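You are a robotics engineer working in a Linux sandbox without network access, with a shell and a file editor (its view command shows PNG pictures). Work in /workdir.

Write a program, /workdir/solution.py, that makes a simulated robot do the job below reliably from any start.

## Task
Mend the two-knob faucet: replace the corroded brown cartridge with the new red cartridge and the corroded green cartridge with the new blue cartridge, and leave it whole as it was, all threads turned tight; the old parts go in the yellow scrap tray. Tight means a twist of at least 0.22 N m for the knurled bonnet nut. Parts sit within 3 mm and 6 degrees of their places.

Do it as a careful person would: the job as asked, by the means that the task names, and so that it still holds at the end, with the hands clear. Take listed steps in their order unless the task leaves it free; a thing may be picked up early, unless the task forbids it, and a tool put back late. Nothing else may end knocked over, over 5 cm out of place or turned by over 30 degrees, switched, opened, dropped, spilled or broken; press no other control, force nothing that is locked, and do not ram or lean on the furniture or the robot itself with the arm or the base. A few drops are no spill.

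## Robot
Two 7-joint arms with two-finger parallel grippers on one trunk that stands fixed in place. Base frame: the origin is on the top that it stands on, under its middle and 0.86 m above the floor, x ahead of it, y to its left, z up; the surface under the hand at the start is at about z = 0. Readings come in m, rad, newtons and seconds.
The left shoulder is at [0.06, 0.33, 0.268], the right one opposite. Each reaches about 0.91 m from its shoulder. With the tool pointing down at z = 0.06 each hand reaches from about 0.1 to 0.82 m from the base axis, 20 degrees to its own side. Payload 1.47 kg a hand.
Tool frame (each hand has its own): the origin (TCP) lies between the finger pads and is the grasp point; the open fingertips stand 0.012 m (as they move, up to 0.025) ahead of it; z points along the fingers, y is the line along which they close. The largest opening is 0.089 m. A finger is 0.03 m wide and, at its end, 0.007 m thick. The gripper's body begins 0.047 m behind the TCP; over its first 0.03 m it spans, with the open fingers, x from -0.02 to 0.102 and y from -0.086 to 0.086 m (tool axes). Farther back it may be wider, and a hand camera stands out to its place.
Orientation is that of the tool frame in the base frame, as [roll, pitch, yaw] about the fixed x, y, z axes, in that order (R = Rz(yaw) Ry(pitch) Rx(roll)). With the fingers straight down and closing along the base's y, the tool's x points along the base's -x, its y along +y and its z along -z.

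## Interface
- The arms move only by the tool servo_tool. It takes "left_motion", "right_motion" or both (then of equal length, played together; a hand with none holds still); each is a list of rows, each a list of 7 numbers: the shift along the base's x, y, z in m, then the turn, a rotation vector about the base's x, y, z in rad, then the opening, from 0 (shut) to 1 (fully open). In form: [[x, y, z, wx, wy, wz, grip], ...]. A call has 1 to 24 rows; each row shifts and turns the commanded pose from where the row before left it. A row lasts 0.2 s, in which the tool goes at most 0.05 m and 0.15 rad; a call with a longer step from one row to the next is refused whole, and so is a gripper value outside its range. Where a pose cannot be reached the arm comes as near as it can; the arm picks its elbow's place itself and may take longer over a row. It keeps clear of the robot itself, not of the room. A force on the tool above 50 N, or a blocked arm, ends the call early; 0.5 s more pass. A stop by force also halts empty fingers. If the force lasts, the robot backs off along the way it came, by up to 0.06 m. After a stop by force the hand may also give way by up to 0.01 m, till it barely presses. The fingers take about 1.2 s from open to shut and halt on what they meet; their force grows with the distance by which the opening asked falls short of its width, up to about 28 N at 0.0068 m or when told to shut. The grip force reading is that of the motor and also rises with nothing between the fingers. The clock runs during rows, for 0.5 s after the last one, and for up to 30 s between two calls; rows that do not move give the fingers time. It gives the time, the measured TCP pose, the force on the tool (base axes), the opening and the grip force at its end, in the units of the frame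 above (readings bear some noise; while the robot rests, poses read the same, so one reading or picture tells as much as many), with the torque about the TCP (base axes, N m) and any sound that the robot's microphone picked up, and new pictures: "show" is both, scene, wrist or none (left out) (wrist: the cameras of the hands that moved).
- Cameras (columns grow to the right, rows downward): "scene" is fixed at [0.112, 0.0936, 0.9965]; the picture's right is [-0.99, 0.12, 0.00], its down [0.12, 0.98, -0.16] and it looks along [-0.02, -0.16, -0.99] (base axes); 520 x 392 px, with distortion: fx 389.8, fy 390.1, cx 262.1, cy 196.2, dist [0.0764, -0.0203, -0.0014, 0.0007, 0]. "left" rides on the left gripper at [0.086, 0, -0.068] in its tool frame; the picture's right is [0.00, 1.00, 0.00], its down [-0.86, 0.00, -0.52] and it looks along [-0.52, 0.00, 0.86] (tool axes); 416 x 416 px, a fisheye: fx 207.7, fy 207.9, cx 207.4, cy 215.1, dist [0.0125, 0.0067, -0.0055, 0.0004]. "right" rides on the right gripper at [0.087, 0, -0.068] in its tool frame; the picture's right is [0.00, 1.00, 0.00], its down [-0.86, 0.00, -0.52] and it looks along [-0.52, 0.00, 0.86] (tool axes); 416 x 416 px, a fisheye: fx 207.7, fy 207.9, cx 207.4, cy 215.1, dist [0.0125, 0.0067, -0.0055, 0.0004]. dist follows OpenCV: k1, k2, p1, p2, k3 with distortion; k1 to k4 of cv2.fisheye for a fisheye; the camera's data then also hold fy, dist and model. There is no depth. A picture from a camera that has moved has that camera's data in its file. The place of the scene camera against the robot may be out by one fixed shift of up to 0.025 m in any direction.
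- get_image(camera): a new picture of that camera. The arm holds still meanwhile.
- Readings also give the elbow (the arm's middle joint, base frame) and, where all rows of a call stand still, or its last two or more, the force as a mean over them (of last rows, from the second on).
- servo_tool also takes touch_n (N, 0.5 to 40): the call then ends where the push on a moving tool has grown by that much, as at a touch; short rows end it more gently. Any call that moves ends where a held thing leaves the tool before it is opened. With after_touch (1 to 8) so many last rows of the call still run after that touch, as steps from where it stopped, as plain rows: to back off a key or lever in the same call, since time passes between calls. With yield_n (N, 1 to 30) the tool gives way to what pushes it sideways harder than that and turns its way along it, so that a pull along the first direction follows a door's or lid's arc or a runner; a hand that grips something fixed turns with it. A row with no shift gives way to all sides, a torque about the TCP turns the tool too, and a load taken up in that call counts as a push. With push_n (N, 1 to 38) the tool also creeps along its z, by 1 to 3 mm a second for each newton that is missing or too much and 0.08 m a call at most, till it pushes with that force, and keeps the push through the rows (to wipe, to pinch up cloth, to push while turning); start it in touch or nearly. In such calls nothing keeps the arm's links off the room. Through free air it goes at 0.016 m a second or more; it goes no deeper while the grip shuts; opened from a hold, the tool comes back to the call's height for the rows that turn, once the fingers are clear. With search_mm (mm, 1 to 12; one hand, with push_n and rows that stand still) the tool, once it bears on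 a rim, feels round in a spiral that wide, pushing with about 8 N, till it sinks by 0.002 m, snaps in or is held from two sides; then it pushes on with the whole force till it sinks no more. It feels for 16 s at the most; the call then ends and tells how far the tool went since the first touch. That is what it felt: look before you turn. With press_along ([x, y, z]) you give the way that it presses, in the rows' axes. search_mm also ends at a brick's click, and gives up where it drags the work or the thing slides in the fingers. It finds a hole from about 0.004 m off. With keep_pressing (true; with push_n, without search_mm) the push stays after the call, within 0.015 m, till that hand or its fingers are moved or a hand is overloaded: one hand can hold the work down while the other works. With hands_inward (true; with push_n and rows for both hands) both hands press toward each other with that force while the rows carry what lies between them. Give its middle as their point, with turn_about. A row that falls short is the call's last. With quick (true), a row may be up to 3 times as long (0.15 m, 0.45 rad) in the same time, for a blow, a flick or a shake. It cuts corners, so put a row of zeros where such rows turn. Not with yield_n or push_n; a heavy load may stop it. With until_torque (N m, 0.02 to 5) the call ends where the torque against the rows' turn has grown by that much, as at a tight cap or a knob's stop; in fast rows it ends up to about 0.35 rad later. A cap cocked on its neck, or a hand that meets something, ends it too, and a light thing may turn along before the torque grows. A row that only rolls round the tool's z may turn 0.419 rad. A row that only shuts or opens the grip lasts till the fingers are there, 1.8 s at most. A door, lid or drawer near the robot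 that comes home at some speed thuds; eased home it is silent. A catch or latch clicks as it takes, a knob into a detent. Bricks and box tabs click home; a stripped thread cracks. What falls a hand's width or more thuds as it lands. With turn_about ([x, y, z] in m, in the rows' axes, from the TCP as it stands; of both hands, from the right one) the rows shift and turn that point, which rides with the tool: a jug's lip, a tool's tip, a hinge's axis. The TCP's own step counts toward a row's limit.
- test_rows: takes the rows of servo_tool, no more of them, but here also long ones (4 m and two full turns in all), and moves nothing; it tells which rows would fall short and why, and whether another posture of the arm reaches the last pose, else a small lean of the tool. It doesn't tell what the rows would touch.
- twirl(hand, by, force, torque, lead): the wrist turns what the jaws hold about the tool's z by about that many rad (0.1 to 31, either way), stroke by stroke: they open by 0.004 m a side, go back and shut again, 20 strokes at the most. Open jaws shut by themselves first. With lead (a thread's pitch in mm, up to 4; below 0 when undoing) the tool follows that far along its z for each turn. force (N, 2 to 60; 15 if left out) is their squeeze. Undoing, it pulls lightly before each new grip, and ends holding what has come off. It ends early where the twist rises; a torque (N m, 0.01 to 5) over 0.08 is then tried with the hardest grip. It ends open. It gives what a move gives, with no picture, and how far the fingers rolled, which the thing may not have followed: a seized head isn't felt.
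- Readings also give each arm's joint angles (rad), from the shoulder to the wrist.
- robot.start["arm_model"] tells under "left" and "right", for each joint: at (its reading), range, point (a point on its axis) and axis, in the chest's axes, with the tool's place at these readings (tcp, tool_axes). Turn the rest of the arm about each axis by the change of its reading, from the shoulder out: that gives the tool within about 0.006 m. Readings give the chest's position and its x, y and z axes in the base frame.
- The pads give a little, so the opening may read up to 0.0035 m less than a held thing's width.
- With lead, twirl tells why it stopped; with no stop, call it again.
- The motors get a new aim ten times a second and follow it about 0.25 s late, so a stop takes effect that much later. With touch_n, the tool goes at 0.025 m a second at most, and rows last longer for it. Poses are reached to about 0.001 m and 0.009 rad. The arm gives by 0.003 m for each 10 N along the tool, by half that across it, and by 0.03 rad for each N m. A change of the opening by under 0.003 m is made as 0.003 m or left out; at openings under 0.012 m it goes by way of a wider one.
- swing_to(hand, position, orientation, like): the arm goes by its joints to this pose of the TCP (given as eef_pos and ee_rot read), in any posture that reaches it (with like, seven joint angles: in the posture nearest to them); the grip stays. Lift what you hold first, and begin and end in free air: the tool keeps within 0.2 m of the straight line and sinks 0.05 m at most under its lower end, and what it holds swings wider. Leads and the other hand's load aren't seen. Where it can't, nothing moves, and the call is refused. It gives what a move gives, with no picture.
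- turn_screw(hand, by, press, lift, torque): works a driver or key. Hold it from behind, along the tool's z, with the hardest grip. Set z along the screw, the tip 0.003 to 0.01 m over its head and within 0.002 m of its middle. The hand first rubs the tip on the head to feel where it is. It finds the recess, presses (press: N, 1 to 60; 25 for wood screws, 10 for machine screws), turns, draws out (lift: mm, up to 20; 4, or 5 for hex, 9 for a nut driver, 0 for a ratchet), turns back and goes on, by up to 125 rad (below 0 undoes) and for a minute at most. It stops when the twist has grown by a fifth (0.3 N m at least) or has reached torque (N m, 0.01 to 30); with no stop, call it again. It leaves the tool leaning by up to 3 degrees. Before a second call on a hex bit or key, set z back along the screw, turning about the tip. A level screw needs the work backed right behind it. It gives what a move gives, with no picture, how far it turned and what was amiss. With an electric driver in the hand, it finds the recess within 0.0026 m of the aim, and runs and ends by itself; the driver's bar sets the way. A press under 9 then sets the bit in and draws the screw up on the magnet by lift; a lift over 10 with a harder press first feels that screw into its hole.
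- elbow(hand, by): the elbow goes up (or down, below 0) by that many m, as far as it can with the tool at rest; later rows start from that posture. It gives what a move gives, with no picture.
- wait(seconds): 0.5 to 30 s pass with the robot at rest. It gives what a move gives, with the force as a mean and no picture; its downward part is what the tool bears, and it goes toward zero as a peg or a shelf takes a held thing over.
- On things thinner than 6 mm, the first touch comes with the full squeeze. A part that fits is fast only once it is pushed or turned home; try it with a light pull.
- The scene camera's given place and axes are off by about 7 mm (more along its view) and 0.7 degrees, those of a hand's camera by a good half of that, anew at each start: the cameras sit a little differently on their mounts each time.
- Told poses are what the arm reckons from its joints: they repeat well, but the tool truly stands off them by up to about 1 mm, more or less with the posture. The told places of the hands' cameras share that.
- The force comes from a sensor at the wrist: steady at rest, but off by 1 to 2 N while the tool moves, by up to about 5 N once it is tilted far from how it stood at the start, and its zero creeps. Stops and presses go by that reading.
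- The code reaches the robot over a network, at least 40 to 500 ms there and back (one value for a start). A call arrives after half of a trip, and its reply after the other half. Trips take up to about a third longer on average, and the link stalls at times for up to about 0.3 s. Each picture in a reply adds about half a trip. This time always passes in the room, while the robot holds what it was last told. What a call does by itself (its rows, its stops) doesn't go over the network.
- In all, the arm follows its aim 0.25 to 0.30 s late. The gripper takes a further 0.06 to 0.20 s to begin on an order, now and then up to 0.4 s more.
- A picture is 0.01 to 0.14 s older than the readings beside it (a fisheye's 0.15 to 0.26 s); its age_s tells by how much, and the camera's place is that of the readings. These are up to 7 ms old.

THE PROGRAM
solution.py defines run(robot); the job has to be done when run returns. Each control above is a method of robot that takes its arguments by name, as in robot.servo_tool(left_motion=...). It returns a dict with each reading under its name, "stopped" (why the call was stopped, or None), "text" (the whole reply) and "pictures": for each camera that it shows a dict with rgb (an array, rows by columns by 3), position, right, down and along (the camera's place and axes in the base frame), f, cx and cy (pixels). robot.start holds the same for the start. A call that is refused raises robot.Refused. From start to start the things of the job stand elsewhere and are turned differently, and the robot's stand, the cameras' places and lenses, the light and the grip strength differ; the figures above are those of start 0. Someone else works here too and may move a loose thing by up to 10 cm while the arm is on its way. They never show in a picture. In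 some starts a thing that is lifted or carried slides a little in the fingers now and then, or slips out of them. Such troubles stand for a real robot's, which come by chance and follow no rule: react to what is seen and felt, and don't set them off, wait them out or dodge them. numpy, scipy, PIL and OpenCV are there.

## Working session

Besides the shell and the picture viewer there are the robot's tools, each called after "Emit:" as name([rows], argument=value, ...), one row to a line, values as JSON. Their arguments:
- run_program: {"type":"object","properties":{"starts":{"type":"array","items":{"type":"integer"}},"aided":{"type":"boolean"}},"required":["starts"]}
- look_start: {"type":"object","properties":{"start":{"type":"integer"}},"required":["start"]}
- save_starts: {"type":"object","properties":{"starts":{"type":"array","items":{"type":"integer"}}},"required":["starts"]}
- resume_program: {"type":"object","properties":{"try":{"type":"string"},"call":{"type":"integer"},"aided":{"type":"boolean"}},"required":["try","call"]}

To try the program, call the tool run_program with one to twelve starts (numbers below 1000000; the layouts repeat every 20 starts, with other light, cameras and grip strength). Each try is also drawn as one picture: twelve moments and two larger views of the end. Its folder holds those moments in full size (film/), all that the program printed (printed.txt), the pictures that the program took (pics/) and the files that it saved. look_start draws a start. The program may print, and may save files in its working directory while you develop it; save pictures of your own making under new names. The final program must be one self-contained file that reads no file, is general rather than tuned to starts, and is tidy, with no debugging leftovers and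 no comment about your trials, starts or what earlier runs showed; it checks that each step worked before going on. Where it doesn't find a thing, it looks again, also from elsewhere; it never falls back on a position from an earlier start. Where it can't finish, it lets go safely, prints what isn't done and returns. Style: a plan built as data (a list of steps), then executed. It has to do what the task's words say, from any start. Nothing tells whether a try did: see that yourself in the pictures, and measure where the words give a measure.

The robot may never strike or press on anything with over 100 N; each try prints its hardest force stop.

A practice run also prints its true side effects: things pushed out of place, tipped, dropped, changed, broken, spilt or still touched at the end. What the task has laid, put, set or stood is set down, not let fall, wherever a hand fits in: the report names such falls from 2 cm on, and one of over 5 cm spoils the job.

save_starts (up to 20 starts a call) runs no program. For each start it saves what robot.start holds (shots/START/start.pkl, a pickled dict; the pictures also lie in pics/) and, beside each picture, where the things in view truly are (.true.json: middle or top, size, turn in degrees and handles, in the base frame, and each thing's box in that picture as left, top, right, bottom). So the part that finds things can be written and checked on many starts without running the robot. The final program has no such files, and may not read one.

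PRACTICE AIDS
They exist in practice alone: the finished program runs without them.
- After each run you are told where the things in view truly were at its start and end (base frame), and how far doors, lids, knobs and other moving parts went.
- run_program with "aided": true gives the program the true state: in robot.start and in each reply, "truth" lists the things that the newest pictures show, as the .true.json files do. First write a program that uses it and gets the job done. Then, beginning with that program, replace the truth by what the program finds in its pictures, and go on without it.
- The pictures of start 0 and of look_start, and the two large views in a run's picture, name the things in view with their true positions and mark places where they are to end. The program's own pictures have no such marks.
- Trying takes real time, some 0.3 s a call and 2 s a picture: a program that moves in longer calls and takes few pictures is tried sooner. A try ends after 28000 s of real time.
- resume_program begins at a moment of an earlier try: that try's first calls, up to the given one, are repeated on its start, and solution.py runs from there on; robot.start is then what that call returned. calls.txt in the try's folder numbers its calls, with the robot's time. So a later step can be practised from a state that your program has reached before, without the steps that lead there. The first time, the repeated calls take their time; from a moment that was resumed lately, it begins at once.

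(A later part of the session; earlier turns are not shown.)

```bash
cd /workdir && cat src/6_handle*
```

```text
# ---------------------------------------------------------------- taking up and putting down

HOVER = 0.045

# Grips across a round part that lies: the hand's slant towards the part's top, its roll, and a cost.
# The steeply slanted ones can stand it up at once; the others can only lay it down somewhere handier.
SIDE_GRIPS = [(slant, roll, 1.2 - slant if slant > least else 8) for roll, least in ((math.pi, 0.42), (0, 0.92))
              for slant in np.arange(-0.95, 1.2, 0.1)]
TURNING_GRIPS = (0.55, math.pi), (1.05, 0)      # these suit a part both when it lies and when it stands


def side_grip(part, slant, roll):
    """The tool's pose in the axes of a lying part, with the fingertips just clear of the surface."""
    rot = turn(LEFT, slant - math.pi / 2) @ down(roll)
    tips = vec(part.radius - 0.0025 - 0.015 * abs(math.sin(slant)), 0, 0.0045 + 0.015 * math.cos(slant))
    return Pose(tips - 0.025 * rot[:, 2], rot)


def top_grip(part, yaw):
    return Pose(part.kind.grip, down(yaw))


def release_gap(arm):
    """The opening at which a hand lets go of its part."""
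    return max(arm.load.kind.opening, arm.load_gap + 0.01)


class Handler(Finder):
    """Takes parts up and puts them down."""

    def grips(self, part, hands=None):
        """The ways to take a part as it stands or lies; hands holds a cost for each hand."""
        if part.kind.name == "cover":
            grips = [(part.pose @ Pose(part.kind.grip, turn(LEFT, slant) @ down(yaw)), 0)
                     for slant in ((0, 0.35, 0.7) if part.lies else (0,)) for yaw in (0, math.pi)]
        elif part.pose.tilt > 2.4:
            grips = [(upright(part.pose(part.height * UP), yaw) @ side_grip(part, *grip), 0)
                     for yaw in around(12) for grip in TURNING_GRIPS]
        elif part.lies:
            axes = Pose(part.pose.pos, lean(part.pose.tilt, part.heading))
            grips = [(axes @ side_grip(part, slant, roll), cost) for slant, roll, cost in SIDE_GRIPS]
        else:
            grips = [(part.pose @ top_grip(part, yaw), 4 * (part.kind.name == "knob") * abs(math.cos(yaw)))
                     for yaw in around(24)]
        return [Option(arm, pose, cost + (hands[arm] if hands else 0) + 4 * (arm is part.balked))
                for arm in self.arms for pose, cost in grips]

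    def edge_grips(self, part):
        """Ways to take a round part that is up against something: if it lies by its ends, and a little off centre."""
        if abs(part.pose.tilt - math.pi / 2) < 0.25:
            tips = part.pose(part.height / 2 * UP) - (part.radius - 0.003) * UP
            poses = [Pose(tips + tip_reach(part.height) * UP, down(part.heading + side * math.pi / 2)) for side in (1, -1)]
        else:
            poses = [part.pose @ top_grip(part, yaw) for yaw in around(12) if part.kind.name == "cartridge" and not part.lies]
        return [Option(arm, pose @ upright(shift * AHEAD), 200 * abs(shift))
                for arm in self.arms for pose in poses for shift in (0, 0.009, -0.009)]

    def hands_for(self, part, places, but):
        """For each hand, how awkward it would be to stand a part at the handiest of these places."""
        relief, hand = self.relief(but), hand_points(part.kind.opening)
        return {arm: min(20, *(cost + self.strain(arm, pose @ top_grip(part, yaw), hand, relief)
                               for pose, cost in places for yaw in around(4))) for arm in self.arms}

    def lower_around(self, arm, part, pose):
        """Lower the open fingers to a pose round a part."""
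        arm.move(Pose(at_height(pose.pos, min(arm.aim.pos[2], pose.pos[2] + HOVER)), pose.rot))
        arm.trim()
        if arm.move(pose, touch_n=5)["stopped"]:
            if arm.pos[2] > pose.pos[2] + 0.004:
                raise Trouble(f"the fingers met something on their way round the {part.name}")
            arm.rise(0.0015)
        else:
            arm.trim()

    def shut_on(self, arm, part, width=None):
        """Shut the jaws, and check that the part is between them."""
        arm.jaws(0)
        excess = arm.gap - (width or part.kind.width)
        if abs(excess) > 0.0065:
            if excess < 0:
                part.place = None
            raise Trouble(f"the jaws did not close on the {part.name}")

    def hold(self, arm, part):
        """Note that a part now rides with the hand, midway between the jaws."""
        pose = arm.pose.inverse() @ part.pose
        across = pose(part.points)[:, 1]
        arm.load, arm.load_gap = part, arm.gap
        arm.load_pose = Pose(pose.pos - (across.min() + across.max()) / 2 * LEFT, pose.rot)
        part.place, part.misses = "hand", 0

    def lift(self, arm, by, **options):
        arm.rise(by, **options)
        self.check_load(arm)

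    def holder_of(self, part):
        return next((arm for arm in self.arms if arm.load is part), None)

    def approach(self, part, hands):
        """Bring a hand over a loose part, with narrower jaws or another grip where it is hemmed in.

        Give the option taken, and the width that the jaws will meet.
        """
        width = max(part.kind.width, 0.0205 * part.lies)
        ways = [(self.grips(part, hands), width, part.kind.opening),
                (self.grips(part, hands), width, (part.kind.opening + width) / 2),
                (self.edge_grips(part), *((part.height, part.height + 0.014) if part.lies else (width, width + 0.012)))]
        for options, width, opening in ways[::-1] if part.misses > 2 else ways:
            with suppress(NoWay):
                return self.reach(options, HOVER, opening, but=[part]), width
        raise NoWay(f"no hand gets at the {part.name}")

    def take_up(self, part, hands=None):
        """Take a loose part up, wherever it has got to; give the hand that holds it.

        Glare can hide a part from the hand that hovers over it, so it is enough that it is found again in its place.
        """
        doubted = None
        for _ in range(4):
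            if part.place is None:
                self.locate(part)
            (arm, pose, _), width = self.approach(part, hands)
            grip, part.place = part.pose.inverse() @ pose, None
            if self.confirm(arm, part) or (doubted and apart(doubted.pos, part.pose.pos) < 0.008):
                part.misses += 1
                self.lower_around(arm, part, part.pose @ grip)
                self.shut_on(arm, part, width)
                self.hold(arm, part)
                self.lift(arm, 0.02, step=0.01)
                return arm
            doubted = part.pose
        raise Trouble(f"the {part.name} is not where it was seen")

    def pick(self, part, hands=None):
        """Take a loose part up; where no hand gets at it, first put its neighbours somewhere else."""
        with suppress(NoWay):
            return self.take_up(part, hands)
        loose = [other for other in self.parts.values() if other is not part and other.place == "bench"
                 and other.kind.name != "tray" and not self.in_tray(other.pose.pos)]
        for other in sorted(loose, key=lambda other: apart(other.pose.pos, part.pose.pos)):
            if apart(other.pose.pos, part.pose.pos) < 0.15:
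                with suppress(NoWay):
                    self.take_up(other)
                self.park(other, away_from=[part.pose.pos])
                with suppress(NoWay):
                    return self.take_up(part, hands)
        raise NoWay(f"no hand gets at the {part.name}")

    def spots(self, part, away_from):
        """Poses at which a part could stand free on the board or the table, with their costs, best first."""
        relief = Relief(TRUNK + self.keep_out + self.solids(but=[part]) + self.cover_room())
        clearance = cv2.distanceTransform((relief.grids[0] < 0.02).astype(np.uint8), cv2.DIST_L2, 5) * relief.CELL
        is_cover = part.kind.name == "cover"
        base = block((-0.036, 0.036), (-0.086, 0.086), (0, 0)) if is_cover else disc(part.radius + 0.012, 0)
        grid = self.faucet(block((-0.2, 0.08), (-0.44, 0.28), (0, 0), pitch=0.01))
        spots = []
        for yaw in around(4) if is_cover else (0,):
            rot = self.faucet.rot @ turn(UP, yaw)
            ground = relief.under(grid[:, None] + base @ rot.T)
            cells = relief.cells(grid[:, None] + part.points @ rot.T)
            for pos, heights, room in zip(grid, ground, clearance[cells[..., 1], cells[..., 0]].min(1)):
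                if np.ptp(heights) == 0 and room > 0.012:
                    cost = (40 * max(0, 0.06 - room) + 20 * max(0, 0.23 - pos[0]) + 0.3 * abs(yaw)
                            + 3 * apart(pos, self.seat(part).pos) + (heights[0] == 0 and not is_cover)
                            + sum(3 for point in away_from if apart(pos, point) < 0.12))
                    spots.append((Pose(at_height(pos, heights[0]), rot), cost))
        chosen = []
        for pose, cost in sorted(spots, key=lambda spot: spot[1]):
            if len(chosen) < 30 and all(apart(pose.pos, other.pos) > 0.035 or pose.rot is not other.rot
                                        for other, _ in chosen):
                chosen.append((pose, cost))
        return chosen

    def lying_places(self, arm, spots):
        """Poses in which the held part could lie at these spots so that it is easy to stand up, with their costs."""
        part, fingers = arm.load, arm.load_pose.rot[2]
        relief, hand = self.relief(), hand_points(part.kind.opening)
        hand_on_top = upright((0, 0, 0), -math.atan2(fingers[1], fingers[0]))
        for spot, cost in spots[:10]:
            for heading in around(8):
                pose = Pose(spot.pos, lean(math.pi / 2, heading)) @ upright((-part.radius, 0, -0.0135))
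                if relief.room(pose(part.points) + 0.001 * UP, 0.01) > 0:
                    later = min(self.strain(next_arm, pose @ side_grip(part, *grip), hand, relief)
                                for next_arm in self.arms for grip in TURNING_GRIPS)
                    yield pose @ hand_on_top, 20 + cost + later

    def carry(self, arm, places, hover, but=()):
        """Bring the held part over the handiest of these poses; give the tool's pose for it."""
        options = [Option(arm, pose @ arm.load_pose.inverse(), cost) for pose, cost in places]
        try:
            return self.reach(options, hover, release_gap(arm), but).pose
        except NoWay:
            arm.load.balked = arm
            raise

    def set_down(self, arm, pose):
        """Lower the held part till it stands, and let go of it."""
        part = arm.load
        touched = arm.path([pose.raised(0.02), pose.raised(-0.03)], touch_n=2.5)["stopped"]
        self.check_load(arm)
        if not touched or arm.pos[2] > pose.pos[2] + 0.014:
            if touched:
                self.keep_out.append(arm.pose(arm.load_pose(part.points)))
            raise Trouble(f"the {part.name} did not come down on the surface")
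        part.pose = Pose(at_height(arm.pos, pose.pos[2]), pose.rot) @ arm.load_pose
        self.let_go(arm, "bench")

    def let_go(self, arm, place):
        """Open the jaws and rise clear of the part."""
        arm.jaws(release_gap(arm))
        arm.load.place, arm.load = place, None
        arm.rise(HOVER, step=0.02)

    def park(self, part, away_from=()):
        """Stand a part that is in a hand at a free spot, or find one that has got lost."""
        if part.place == "hand":
            arm, spots = self.holder_of(part), self.spots(part, away_from)
            if part.kind.name == "cover":
                places = spots
            else:
                places = [(spot @ upright((0, 0, 0), yaw), cost) for spot, cost in spots for yaw in around(12)]
                places += self.lying_places(arm, spots) if part.lies else []
            self.set_down(arm, self.carry(arm, places, 0.025))
            if not self.confirm(arm, part):
                part.place = None
        if part.place is None:
            self.locate(part)

    def stand_up(self, part):
        """Get a loose part to stand on its foot, where a hand can take it from above."""
        self.park(part)
        tried = []
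        while part.lies:
            if len(tried) == 6:
                raise Trouble(f"the {part.name} does not stay upright")
            tried.append(part.pose.pos)
            self.pick(part)
            self.park(part, away_from=tried[1:])
            if part.kind.name == "nut" and not part.lies:
                self.locate(part)

    def back_off(self):
        """After trouble, bring both hands up into free air; one that holds nothing loose opens first."""
        for arm in self.arms:
            with suppress(Trouble):
                self.check_load(arm)
            if arm.pos[2] < 0.17:
                if not arm.load and arm.asked_gap == 0 and arm.gap > 0.005:
                    arm.jaws(min(FULL_GAP, arm.gap + 0.012))
                if arm.load and apart(arm.pos, self.faucet.pos) < 0.07:
                    arm.slide(0.03, 20)
                arm.move(Pose(at_height(arm.pos, 0.18), arm.aim.rot), step=0.02)
            if not arm.load:
                arm.prepare_jaws(FULL_GAP)
```

```bash
cd /workdir && cat src/7_job*
```

```text
# ---------------------------------------------------------------- the work on the faucet

STROKE = 5.2            # rad that the wrist turns a nut with one grip
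LEAD = 0.00024          # m that a nut moves for each rad
TIGHT = 0.36            # N m at the wrist, well over the 0.22 that are asked


class Plumber(Handler):
    """The steps of the job; each can be begun again from whatever state a failed attempt has left."""

    def take_hold(self, part, hands=None):
        """Grip a part on its seat; give the hand."""
        arm, pose, _ = self.reach(self.grips(part, hands), HOVER, part.kind.opening, but=self.fitted(part))
        self.lower_around(arm, part, pose)
        self.shut_on(arm, part)
        return arm

    def fitted(self, part):
        """A part, with those on its valve that lie between the fingers when it is gripped."""
        return [part] + [other for other in self.parts.values()
                         if other.side == part.side and other.place == "seat" and other.kind.name == "cartridge"]

    def hold_board(self, arm):
        """Poise a hand over its own side of the faucet: over the knob, or else astride the bare stem."""
        on_knob = self.parts["red knob" if arm.sign > 0 else "blue knob"].place == "seat"
        rot = self.faucet.rot @ turn(AHEAD, -arm.sign * 0.45) @ down(-arm.sign * math.pi / 2)
        spot = self.faucet((0, arm.sign * VALVE, 0.122) if on_knob else (0, arm.sign * (VALVE + 0.004), 0.089))
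        pose = Pose(spot - rot @ (0.015, 0, 0.025), rot)
        self.rest(self.other(arm))
        arm.prepare_jaws(0.0 if on_knob else 0.022)
        if not self.travel(arm, pose.raised(0.035), [pose]):
            raise NoWay("no hand finds a way to hold the faucet down")
        arm.move(pose.raised(0.006))

    def pull_off(self, part):
        """Pull a knob or a stuck cartridge off while the other hand holds the faucet down."""
        self.sight_faucet()
        arm = self.arms[part.side > 0]
        helper, grip = self.other(arm), top_grip(part, -arm.sign * math.pi / 2)
        self.hold_board(helper)
        arm.prepare_jaws(part.kind.opening)
        if not self.travel(arm, (part.pose @ grip).raised(HOVER), [part.pose @ grip]):
            raise NoWay(f"no hand finds a way to the {part.name}")
        self.lower_around(arm, part, part.pose @ grip)
        try:
            if not helper.rise(-0.025, touch_n=3)["stopped"]:
                raise Trouble("the helping hand did not find the faucet")
            helper.bear_down(14)
            self.shut_on(arm, part)
            self.hold(arm, part)
            self.draw(arm, 42)
        finally:
            helper.path([helper.pose.raised(0.04), Pose(helper.pos + (0, helper.sign * 0.15, 0.1), helper.aim.rot)])

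    def draw(self, arm, most):
        """Draw the held part straight up off its seat, with no more than this force."""
        part, seated = arm.load, arm.pos[2]
        arm.slide(0.048, most)
        if arm.gap > 0.005 and (arm.pos[2] < seated + 0.044 or arm.force[2] < -6):
            arm.slide(seated - arm.pos[2], 20)
            self.leave_seated(arm)
            raise Stuck(f"the {part.name} does not come off")
        self.check_load(arm)

    def lift_cover(self, cover):
        arm = self.take_hold(cover)
        self.hold(arm, cover)
        self.lift(arm, 0.08, step=0.012)

    def unscrew(self, nut):
        """Undo a nut stroke by stroke, till a light tug shows that it is free, and lift it over the stem."""
        self.sight_faucet()
        arm = self.take_hold(nut)
        for stroke in range(8):
            self.regrip(arm, nut, 1, min(stroke * STROKE * LEAD, 0.005))
            arm.roll(STROKE, 1.4 * STROKE * LEAD)
            arm.rise(0.003)
            if arm.force[2] > -2.5:
                nut.pose = upright(at_height(arm.pos, arm.pos[2] - nut.kind.grip[2]))
                self.hold(arm, nut)
                return self.lift(arm, 0.05, step=0.012)
        raise Trouble(f"the {nut.name} does not come off")

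    def regrip(self, arm, nut, way, height):
        """Open, wind the wrist back for a stroke in this direction, and grip the nut at a height above its seat."""
        pos = self.seat(nut)(nut.kind.grip) + (height - 0.0015) * UP
        arm.jaws(nut.kind.opening)
        arm.move(Pose(pos, levelled(arm.aim.rot)))
        arm.wind_back(way)
        arm.trim()
        self.shut_on(arm, nut)

    def pull_cartridge(self, cartridge, hands=None):
        """Draw a cartridge out; call on the other hand if the faucet would rise with it."""
        self.sight_faucet()
        arm = self.take_hold(cartridge, hands)
        self.hold(arm, cartridge)
        try:
            self.draw(arm, 13)
        except Stuck:
            self.pull_off(cartridge)

    def take_off(self, part):
        """Take a part off the faucet and stand it aside."""
        if part.place == "seat":
            {"knob": self.pull_off, "cover": self.lift_cover, "nut": self.unscrew,
             "cartridge": self.pull_cartridge}[part.kind.name](part)
        self.park(part)

    def scrapped(self):
        """The parts that are in the tray."""
        return [part for part in self.parts.values() if part.place == "bench" and part.kind.name != "tray"
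                and self.in_tray(part.pose(part.points.mean(0)))]

    def tray_places(self):
        """The poses in which a cartridge can stand in the tray; those that are taken have an infinite cost."""
        tray, taken = self.parts["tray"], [part.pose(part.points.mean(0)) for part in self.scrapped()]
        spots = [tray.pose((x, y, TRAY_FLOOR)) for x in (-0.012, 0.012) for y in (-0.027, 0.027)]
        return [(upright(spot, yaw), sum(math.inf for other in taken if apart(spot, other) < 0.035))
                for spot in spots for yaw in around(12)]

    def scrap(self, old):
        """Draw an old cartridge out and stand it in the tray."""
        tray = self.parts["tray"]
        self.park(tray)
        hands = self.hands_for(old, self.tray_places(), but=[tray])
        if old.place == "seat":
            self.pull_cartridge(old, hands)
        else:
            self.park(old)
            if old in self.scrapped():
                return
            self.stand_up(old)
            self.pick(old, hands)
        arm, contents = self.holder_of(old), self.scrapped()
        pose = tray.pose.inverse() @ self.carry(arm, self.tray_places(), 0.08, but=[tray])
        if not self.confirm(arm, tray):
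            for part in (tray, *contents):
                self.locate(part)
            pose = tray.pose.inverse() @ self.carry(arm, self.tray_places(), 0.08, but=[tray])
        self.set_down(arm, tray.pose @ pose)
        if not self.confirm(arm, old):
            self.locate(old)
        if old not in self.scrapped():
            raise Trouble(f"the {old.name} is not in the tray")

    def bring(self, part, yaws, hover):
        """Fetch a loose part and hold it over its seat; give the hand and its pose once the part is down."""
        self.stand_up(part)
        self.sight_faucet()
        places = [(self.seat(part) @ upright((0, 0, 0), yaw), cost) for yaw, cost in yaws]
        arm = self.pick(part, self.hands_for(part, places, but=self.fitted(part)))
        return arm, self.carry(arm, places, hover, but=self.fitted(part))

    def feel_in(self, arm, pose, within, slack=0.0):
        """Lower the held part, feeling for the way in, till it is within this much of its seat, or nearly."""
        arm.trim()
        arm.move(pose.raised(-0.004), touch_n=2.5)
        for _ in range(2):
            self.check_load(arm)
            if arm.pos[2] > pose.pos[2] + within:
                arm.stay(3, push_n=8, search_mm=3)
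        self.check_load(arm)
        if arm.pos[2] > pose.pos[2] + within + slack:
            raise Trouble(f"the {arm.load.name} does not go onto its seat")

    def leave_seated(self, arm):
        arm.load.pose = self.seat(arm.load)
        self.let_go(arm, "seat")

    def press(self, part):
        """Press on a seated part's top with shut fingers; give how far it then stands proud, and what was heard."""
        top = self.seat(part)((0, 0, part.height + tip_reach(0)))
        options = [Option(arm, Pose(top, down(yaw))) for arm in self.arms for yaw in around(12)]
        arm, pose, _ = self.reach(options, 0.03, 0.0, but=[part])
        arm.trim()
        arm.move(pose.raised(-0.006), touch_n=3)
        heard = arm.slide(-0.02, 35)
        proud = arm.pos[2] - pose.pos[2]
        arm.move(pose.raised(0.04))
        return proud, heard

    def insert(self, new):
        """Put a new cartridge into its valve and press it home."""
        if new.place != "seat":
            arm, pose = self.bring(new, [(yaw, 0) for yaw in around(12)], 0.04)
            self.feel_in(arm, pose, 0.023)
            arm.slide(pose.pos[2] - 0.002 - arm.pos[2], 28)
            self.leave_seated(arm)
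        if abs(self.press(new)[0]) > 0.002:
            self.take_off(new)
            raise Trouble(f"the {new.name} does not sit home")

    def screw_on(self, nut):
        """Set a nut on its thread, run it down and turn it tight."""
        if nut.place != "bench":
            self.take_off(nut)
            self.locate(nut)
        arm, pose = self.bring(nut, [(yaw, 0) for yaw in around(12)], 0.062)
        arm.wind_back(-1)
        pose = Pose(self.seat(nut).pos - arm.aim.rot @ arm.load_pose.pos, arm.aim.rot)
        arm.move(Pose(at_height(pose.pos, arm.aim.pos[2]), pose.rot))
        self.feel_in(arm, pose, 0.006, slack=0.012)
        arm.load, nut.place, nut.pose = None, "seat", self.seat(nut)
        for stroke in range(7):
            if stroke or arm.sign * arm.joints[6] < 2.5:
                self.regrip(arm, nut, -1, max(0.004 - stroke * STROKE * LEAD, 0))
            if "torque" in (arm.roll(-STROKE, until_torque=0.15, push_n=3)["stopped"] or ""):
                break
        if stroke < 2:
            raise Trouble(f"the {nut.name} jams before it is down")
        if self.tighten(arm, nut) < 0.3:
            raise Trouble(f"the {nut.name} does not get tight")
        arm.jaws(nut.kind.opening)
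        arm.rise(0.06, step=0.02)

    def tighten(self, arm, nut):
        """Turn a run-down nut in small steps; give the greatest twist that it took."""
        self.regrip(arm, nut, -1, -0.001)
        twist = 0.0
        for _ in range(40):
            arm.roll(-0.03)
            twist = max(twist, arm.torque[2])
            if twist >= TIGHT:
                break
        return twist

    def fit_cover(self, cover):
        """Lower the cover over the stems, and centre it in its play."""
        self.take_off(cover)
        arm, pose = self.bring(cover, [(0, 0)], 0.082)
        self.feel_in(arm, pose, 0.003)
        arm.move(Pose(at_height(pose.pos, arm.pos[2] + 0.0005), pose.rot), touch_n=4)
        self.leave_seated(arm)

    def fit_knob(self, knob):
        """Set a knob on its stem and press it till it snaps on."""
        if knob.place != "seat":
            arm, pose = self.bring(knob, [(yaw, 4 * abs(yaw)) for yaw in around(24)], 0.036)
            self.feel_in(arm, pose, 0.012)
            self.leave_seated(arm)
        proud, heard = self.press(knob)
        if abs(proud) > 0.002 or not ("snap" in heard or self.is_fast(knob)):
            self.take_off(knob)
            raise Trouble(f"the {knob.name} does not snap on")

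    def is_fast(self, knob):
        """Try a seated knob with a light pull."""
        arm = self.take_hold(knob)
        before = arm.force[2]
        arm.rise(0.002)
        pull = before - arm.force[2]
        arm.rise(-0.002)
        arm.jaws(knob.kind.opening)
        arm.rise(HOVER, step=0.02)
        return pull > 2

    def withdraw(self):
        """Put down what a hand still holds, and take the hands away."""
        for arm in self.arms:
            if arm.load:
                self.park(arm.load)
        for arm in self.arms:
            self.rest(arm)


PLAN = [
    ("survey",),
    ("stand_up", "red cartridge"), ("stand_up", "blue cartridge"),
    ("take_off", "blue knob"), ("take_off", "red knob"), ("take_off", "cover"),
    ("take_off", "red nut"), ("scrap", "brown cartridge"), ("insert", "red cartridge"), ("screw_on", "red nut"),
    ("take_off", "blue nut"), ("scrap", "green cartridge"), ("insert", "blue cartridge"), ("screw_on", "blue nut"),
    ("fit_cover", "cover"), ("fit_knob", "red knob"), ("fit_knob", "blue knob"),
    ("sight_faucet",), ("withdraw",),
]
ATTEMPTS = 7


def attempt(plumber, action, *names):
    """Do one step, backing off and beginning it again after trouble; tell whether it got done."""
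    for _ in range(ATTEMPTS):
        try:
            getattr(plumber, action)(*(plumber.parts[name] for name in names))
            return True
        except (Trouble, plumber.robot.Refused) as trouble:
            print(f"{action} {' '.join(names)}: {trouble}")
            with suppress(Trouble, plumber.robot.Refused):
                plumber.back_off()
    return False


def run(robot):
    plumber = Plumber(robot)
    for done, step in enumerate(PLAN):
        if not attempt(plumber, *step):
            attempt(plumber, "withdraw")
            print("Not done:", "; ".join(" ".join(step) for step in PLAN[done:]))
            return
    print("The faucet is mended.")
```

Emit:
resume_program(try="034_start63", call=310, aided=true)

```text
start 63: the program ran to its end; ended at 1487 s after 609 calls; force stops 0; side effects: none; picture: runs/035_start63/film.png
truly, at the start (base frame, m): new red cartridge middle [0.378, -0.005, 0.042], turned 17.0 degrees; new blue cartridge middle [0.183, 0.038, 0.03], turned 153.0 degrees; chrome spout cover middle [0.301, 0.12, 0.096], turned -90.0 degrees; red faucet knob middle [0.335, 0.171, 0.106], turned -90.0 degrees; blue faucet knob middle [0.335, 0.069, 0.106], turned -90.0 degrees; scrap top [0.345, 0.328, 0.016], turned -90.0 degrees; nail lamp timer key middle [0.498, 0.538, 0.086], slid to -0.0 (shut 0.0, open 0.003); yellow scrap tray middle [0.345, 0.328, 0.023], turned -90.0 degrees; charger switch middle [0.515, 0.34, 0.027], turned to -0.0 degrees (shut 0.0, open 50.0); brush washer key middle [0.46, -0.02, 0.038], slid to -0.0 (shut 0.0, open 0.003); nail lamp middle [0.483, 0.51, 0.042], turned -90.0 degrees; gel nail swatch middle [0.272, 0.46, 0.004], turned 0.0 degrees; brush washer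 middle [0.513, -0.04, 0.073], turned -90.0 degrees; faucet body middle [0.335, 0.12, 0.045], turned -90.0 degrees; battery charger middle [0.543, 0.3, 0.024], turned -90.0 degrees; rechargeable battery middle [0.536, 0.104, 0.058], turned 0.0 degrees
truly, at the end (base frame, m): new red cartridge middle [0.379, -0.005, 0.042], turned 17.0 degrees; new blue cartridge middle [0.183, 0.038, 0.03], turned 153.0 degrees; chrome spout cover middle [0.102, -0.099, 0.052], turned -90.0 degrees; knurled bonnet nut middle [0.239, 0.023, 0.021], turned 156.0 degrees; knurled bonnet nut middle [0.336, 0.07, 0.075], turned -90.0 degrees; red faucet knob middle [0.226, 0.318, 0.028], turned -169.0 degrees; blue faucet knob middle [0.329, -0.081, 0.028], turned -90.0 degrees; corroded brown cartridge middle [0.336, 0.171, 0.082], turned -90.0 degrees; corroded green cartridge middle [0.336, 0.07, 0.082], turned -90.0 degrees; scrap top [0.346, 0.328, 0.016], turned -90.0 degrees; faucet repair board middle [0.296, 0.12, 0.02], turned -90.0 degrees; faucet body middle [0.336, 0.121, 0.045], turned -90.0 degrees; brush washer key middle [0.46, -0.02, 0.038], slid to -0.0 (shut 0.0, open 0.003); shaker start key middle [0.46, 0.165, 0.035], slid to -0.0 (shut 0.0, open 0.003); brush washer middle [0.513, -0.04, 0.073], turned -90.0 degrees; polish shaker middle [0.498, 0.14, 0.03], turned -90.0 degrees
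truly, parts that move: nail lamp timer key slides from 0 (shut) to 3 (open) mm: -0 at the start, -0 to -0 on the way, -0 at the end; charger switch turns from 0 (shut) to 50 (open) degrees: -0 at the start, -0 to -0 on the way, -0 at the end; brush washer key slides from 0 (shut) to 3 (open) mm: -0 at the start, -0 to -0 on the way, -0 at the end; shaker start key slides from 0 (shut) to 3 (open) mm: -0 at the start, -0 to -0 on the way, -0 at the end; shaker cradle turns from 0 (shut) to 8 (open) degrees: -0 at the start, -0 to -0 on the way, -0 at the end; wax warmer dial turns from 0 (shut) to 200 (open) degrees: 0 at the start, 0 to 0 on the way, 0 at the end; wax warmer lid turns from 0 (shut) to 105 (open) degrees: -0 at the start, -0 to -0 on the way, -0 at the end; flosser switch turns from 0 (shut) to 50 (open) degrees: -0 at the start, -0 to -0 on the way, -0 at the end
flip red knob: the red knob is not found
regain red knob: the red knob is not found
regain red knob: the red knob is not found
regain red knob: the red knob is not found
FAILED ('regain', 'red knob')
FLIPPED red nut [0.233 0.28  0.021] tilt 0 ERR [-0.9  0.4 -0.5] ttilt 180 tyaw 126.0
  regained red nut in 32 s [0.243 0.019 0.021] tilt 0 ERR [ 3.6 -3.8 -0.5] ttilt 180 tyaw 156.0
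```

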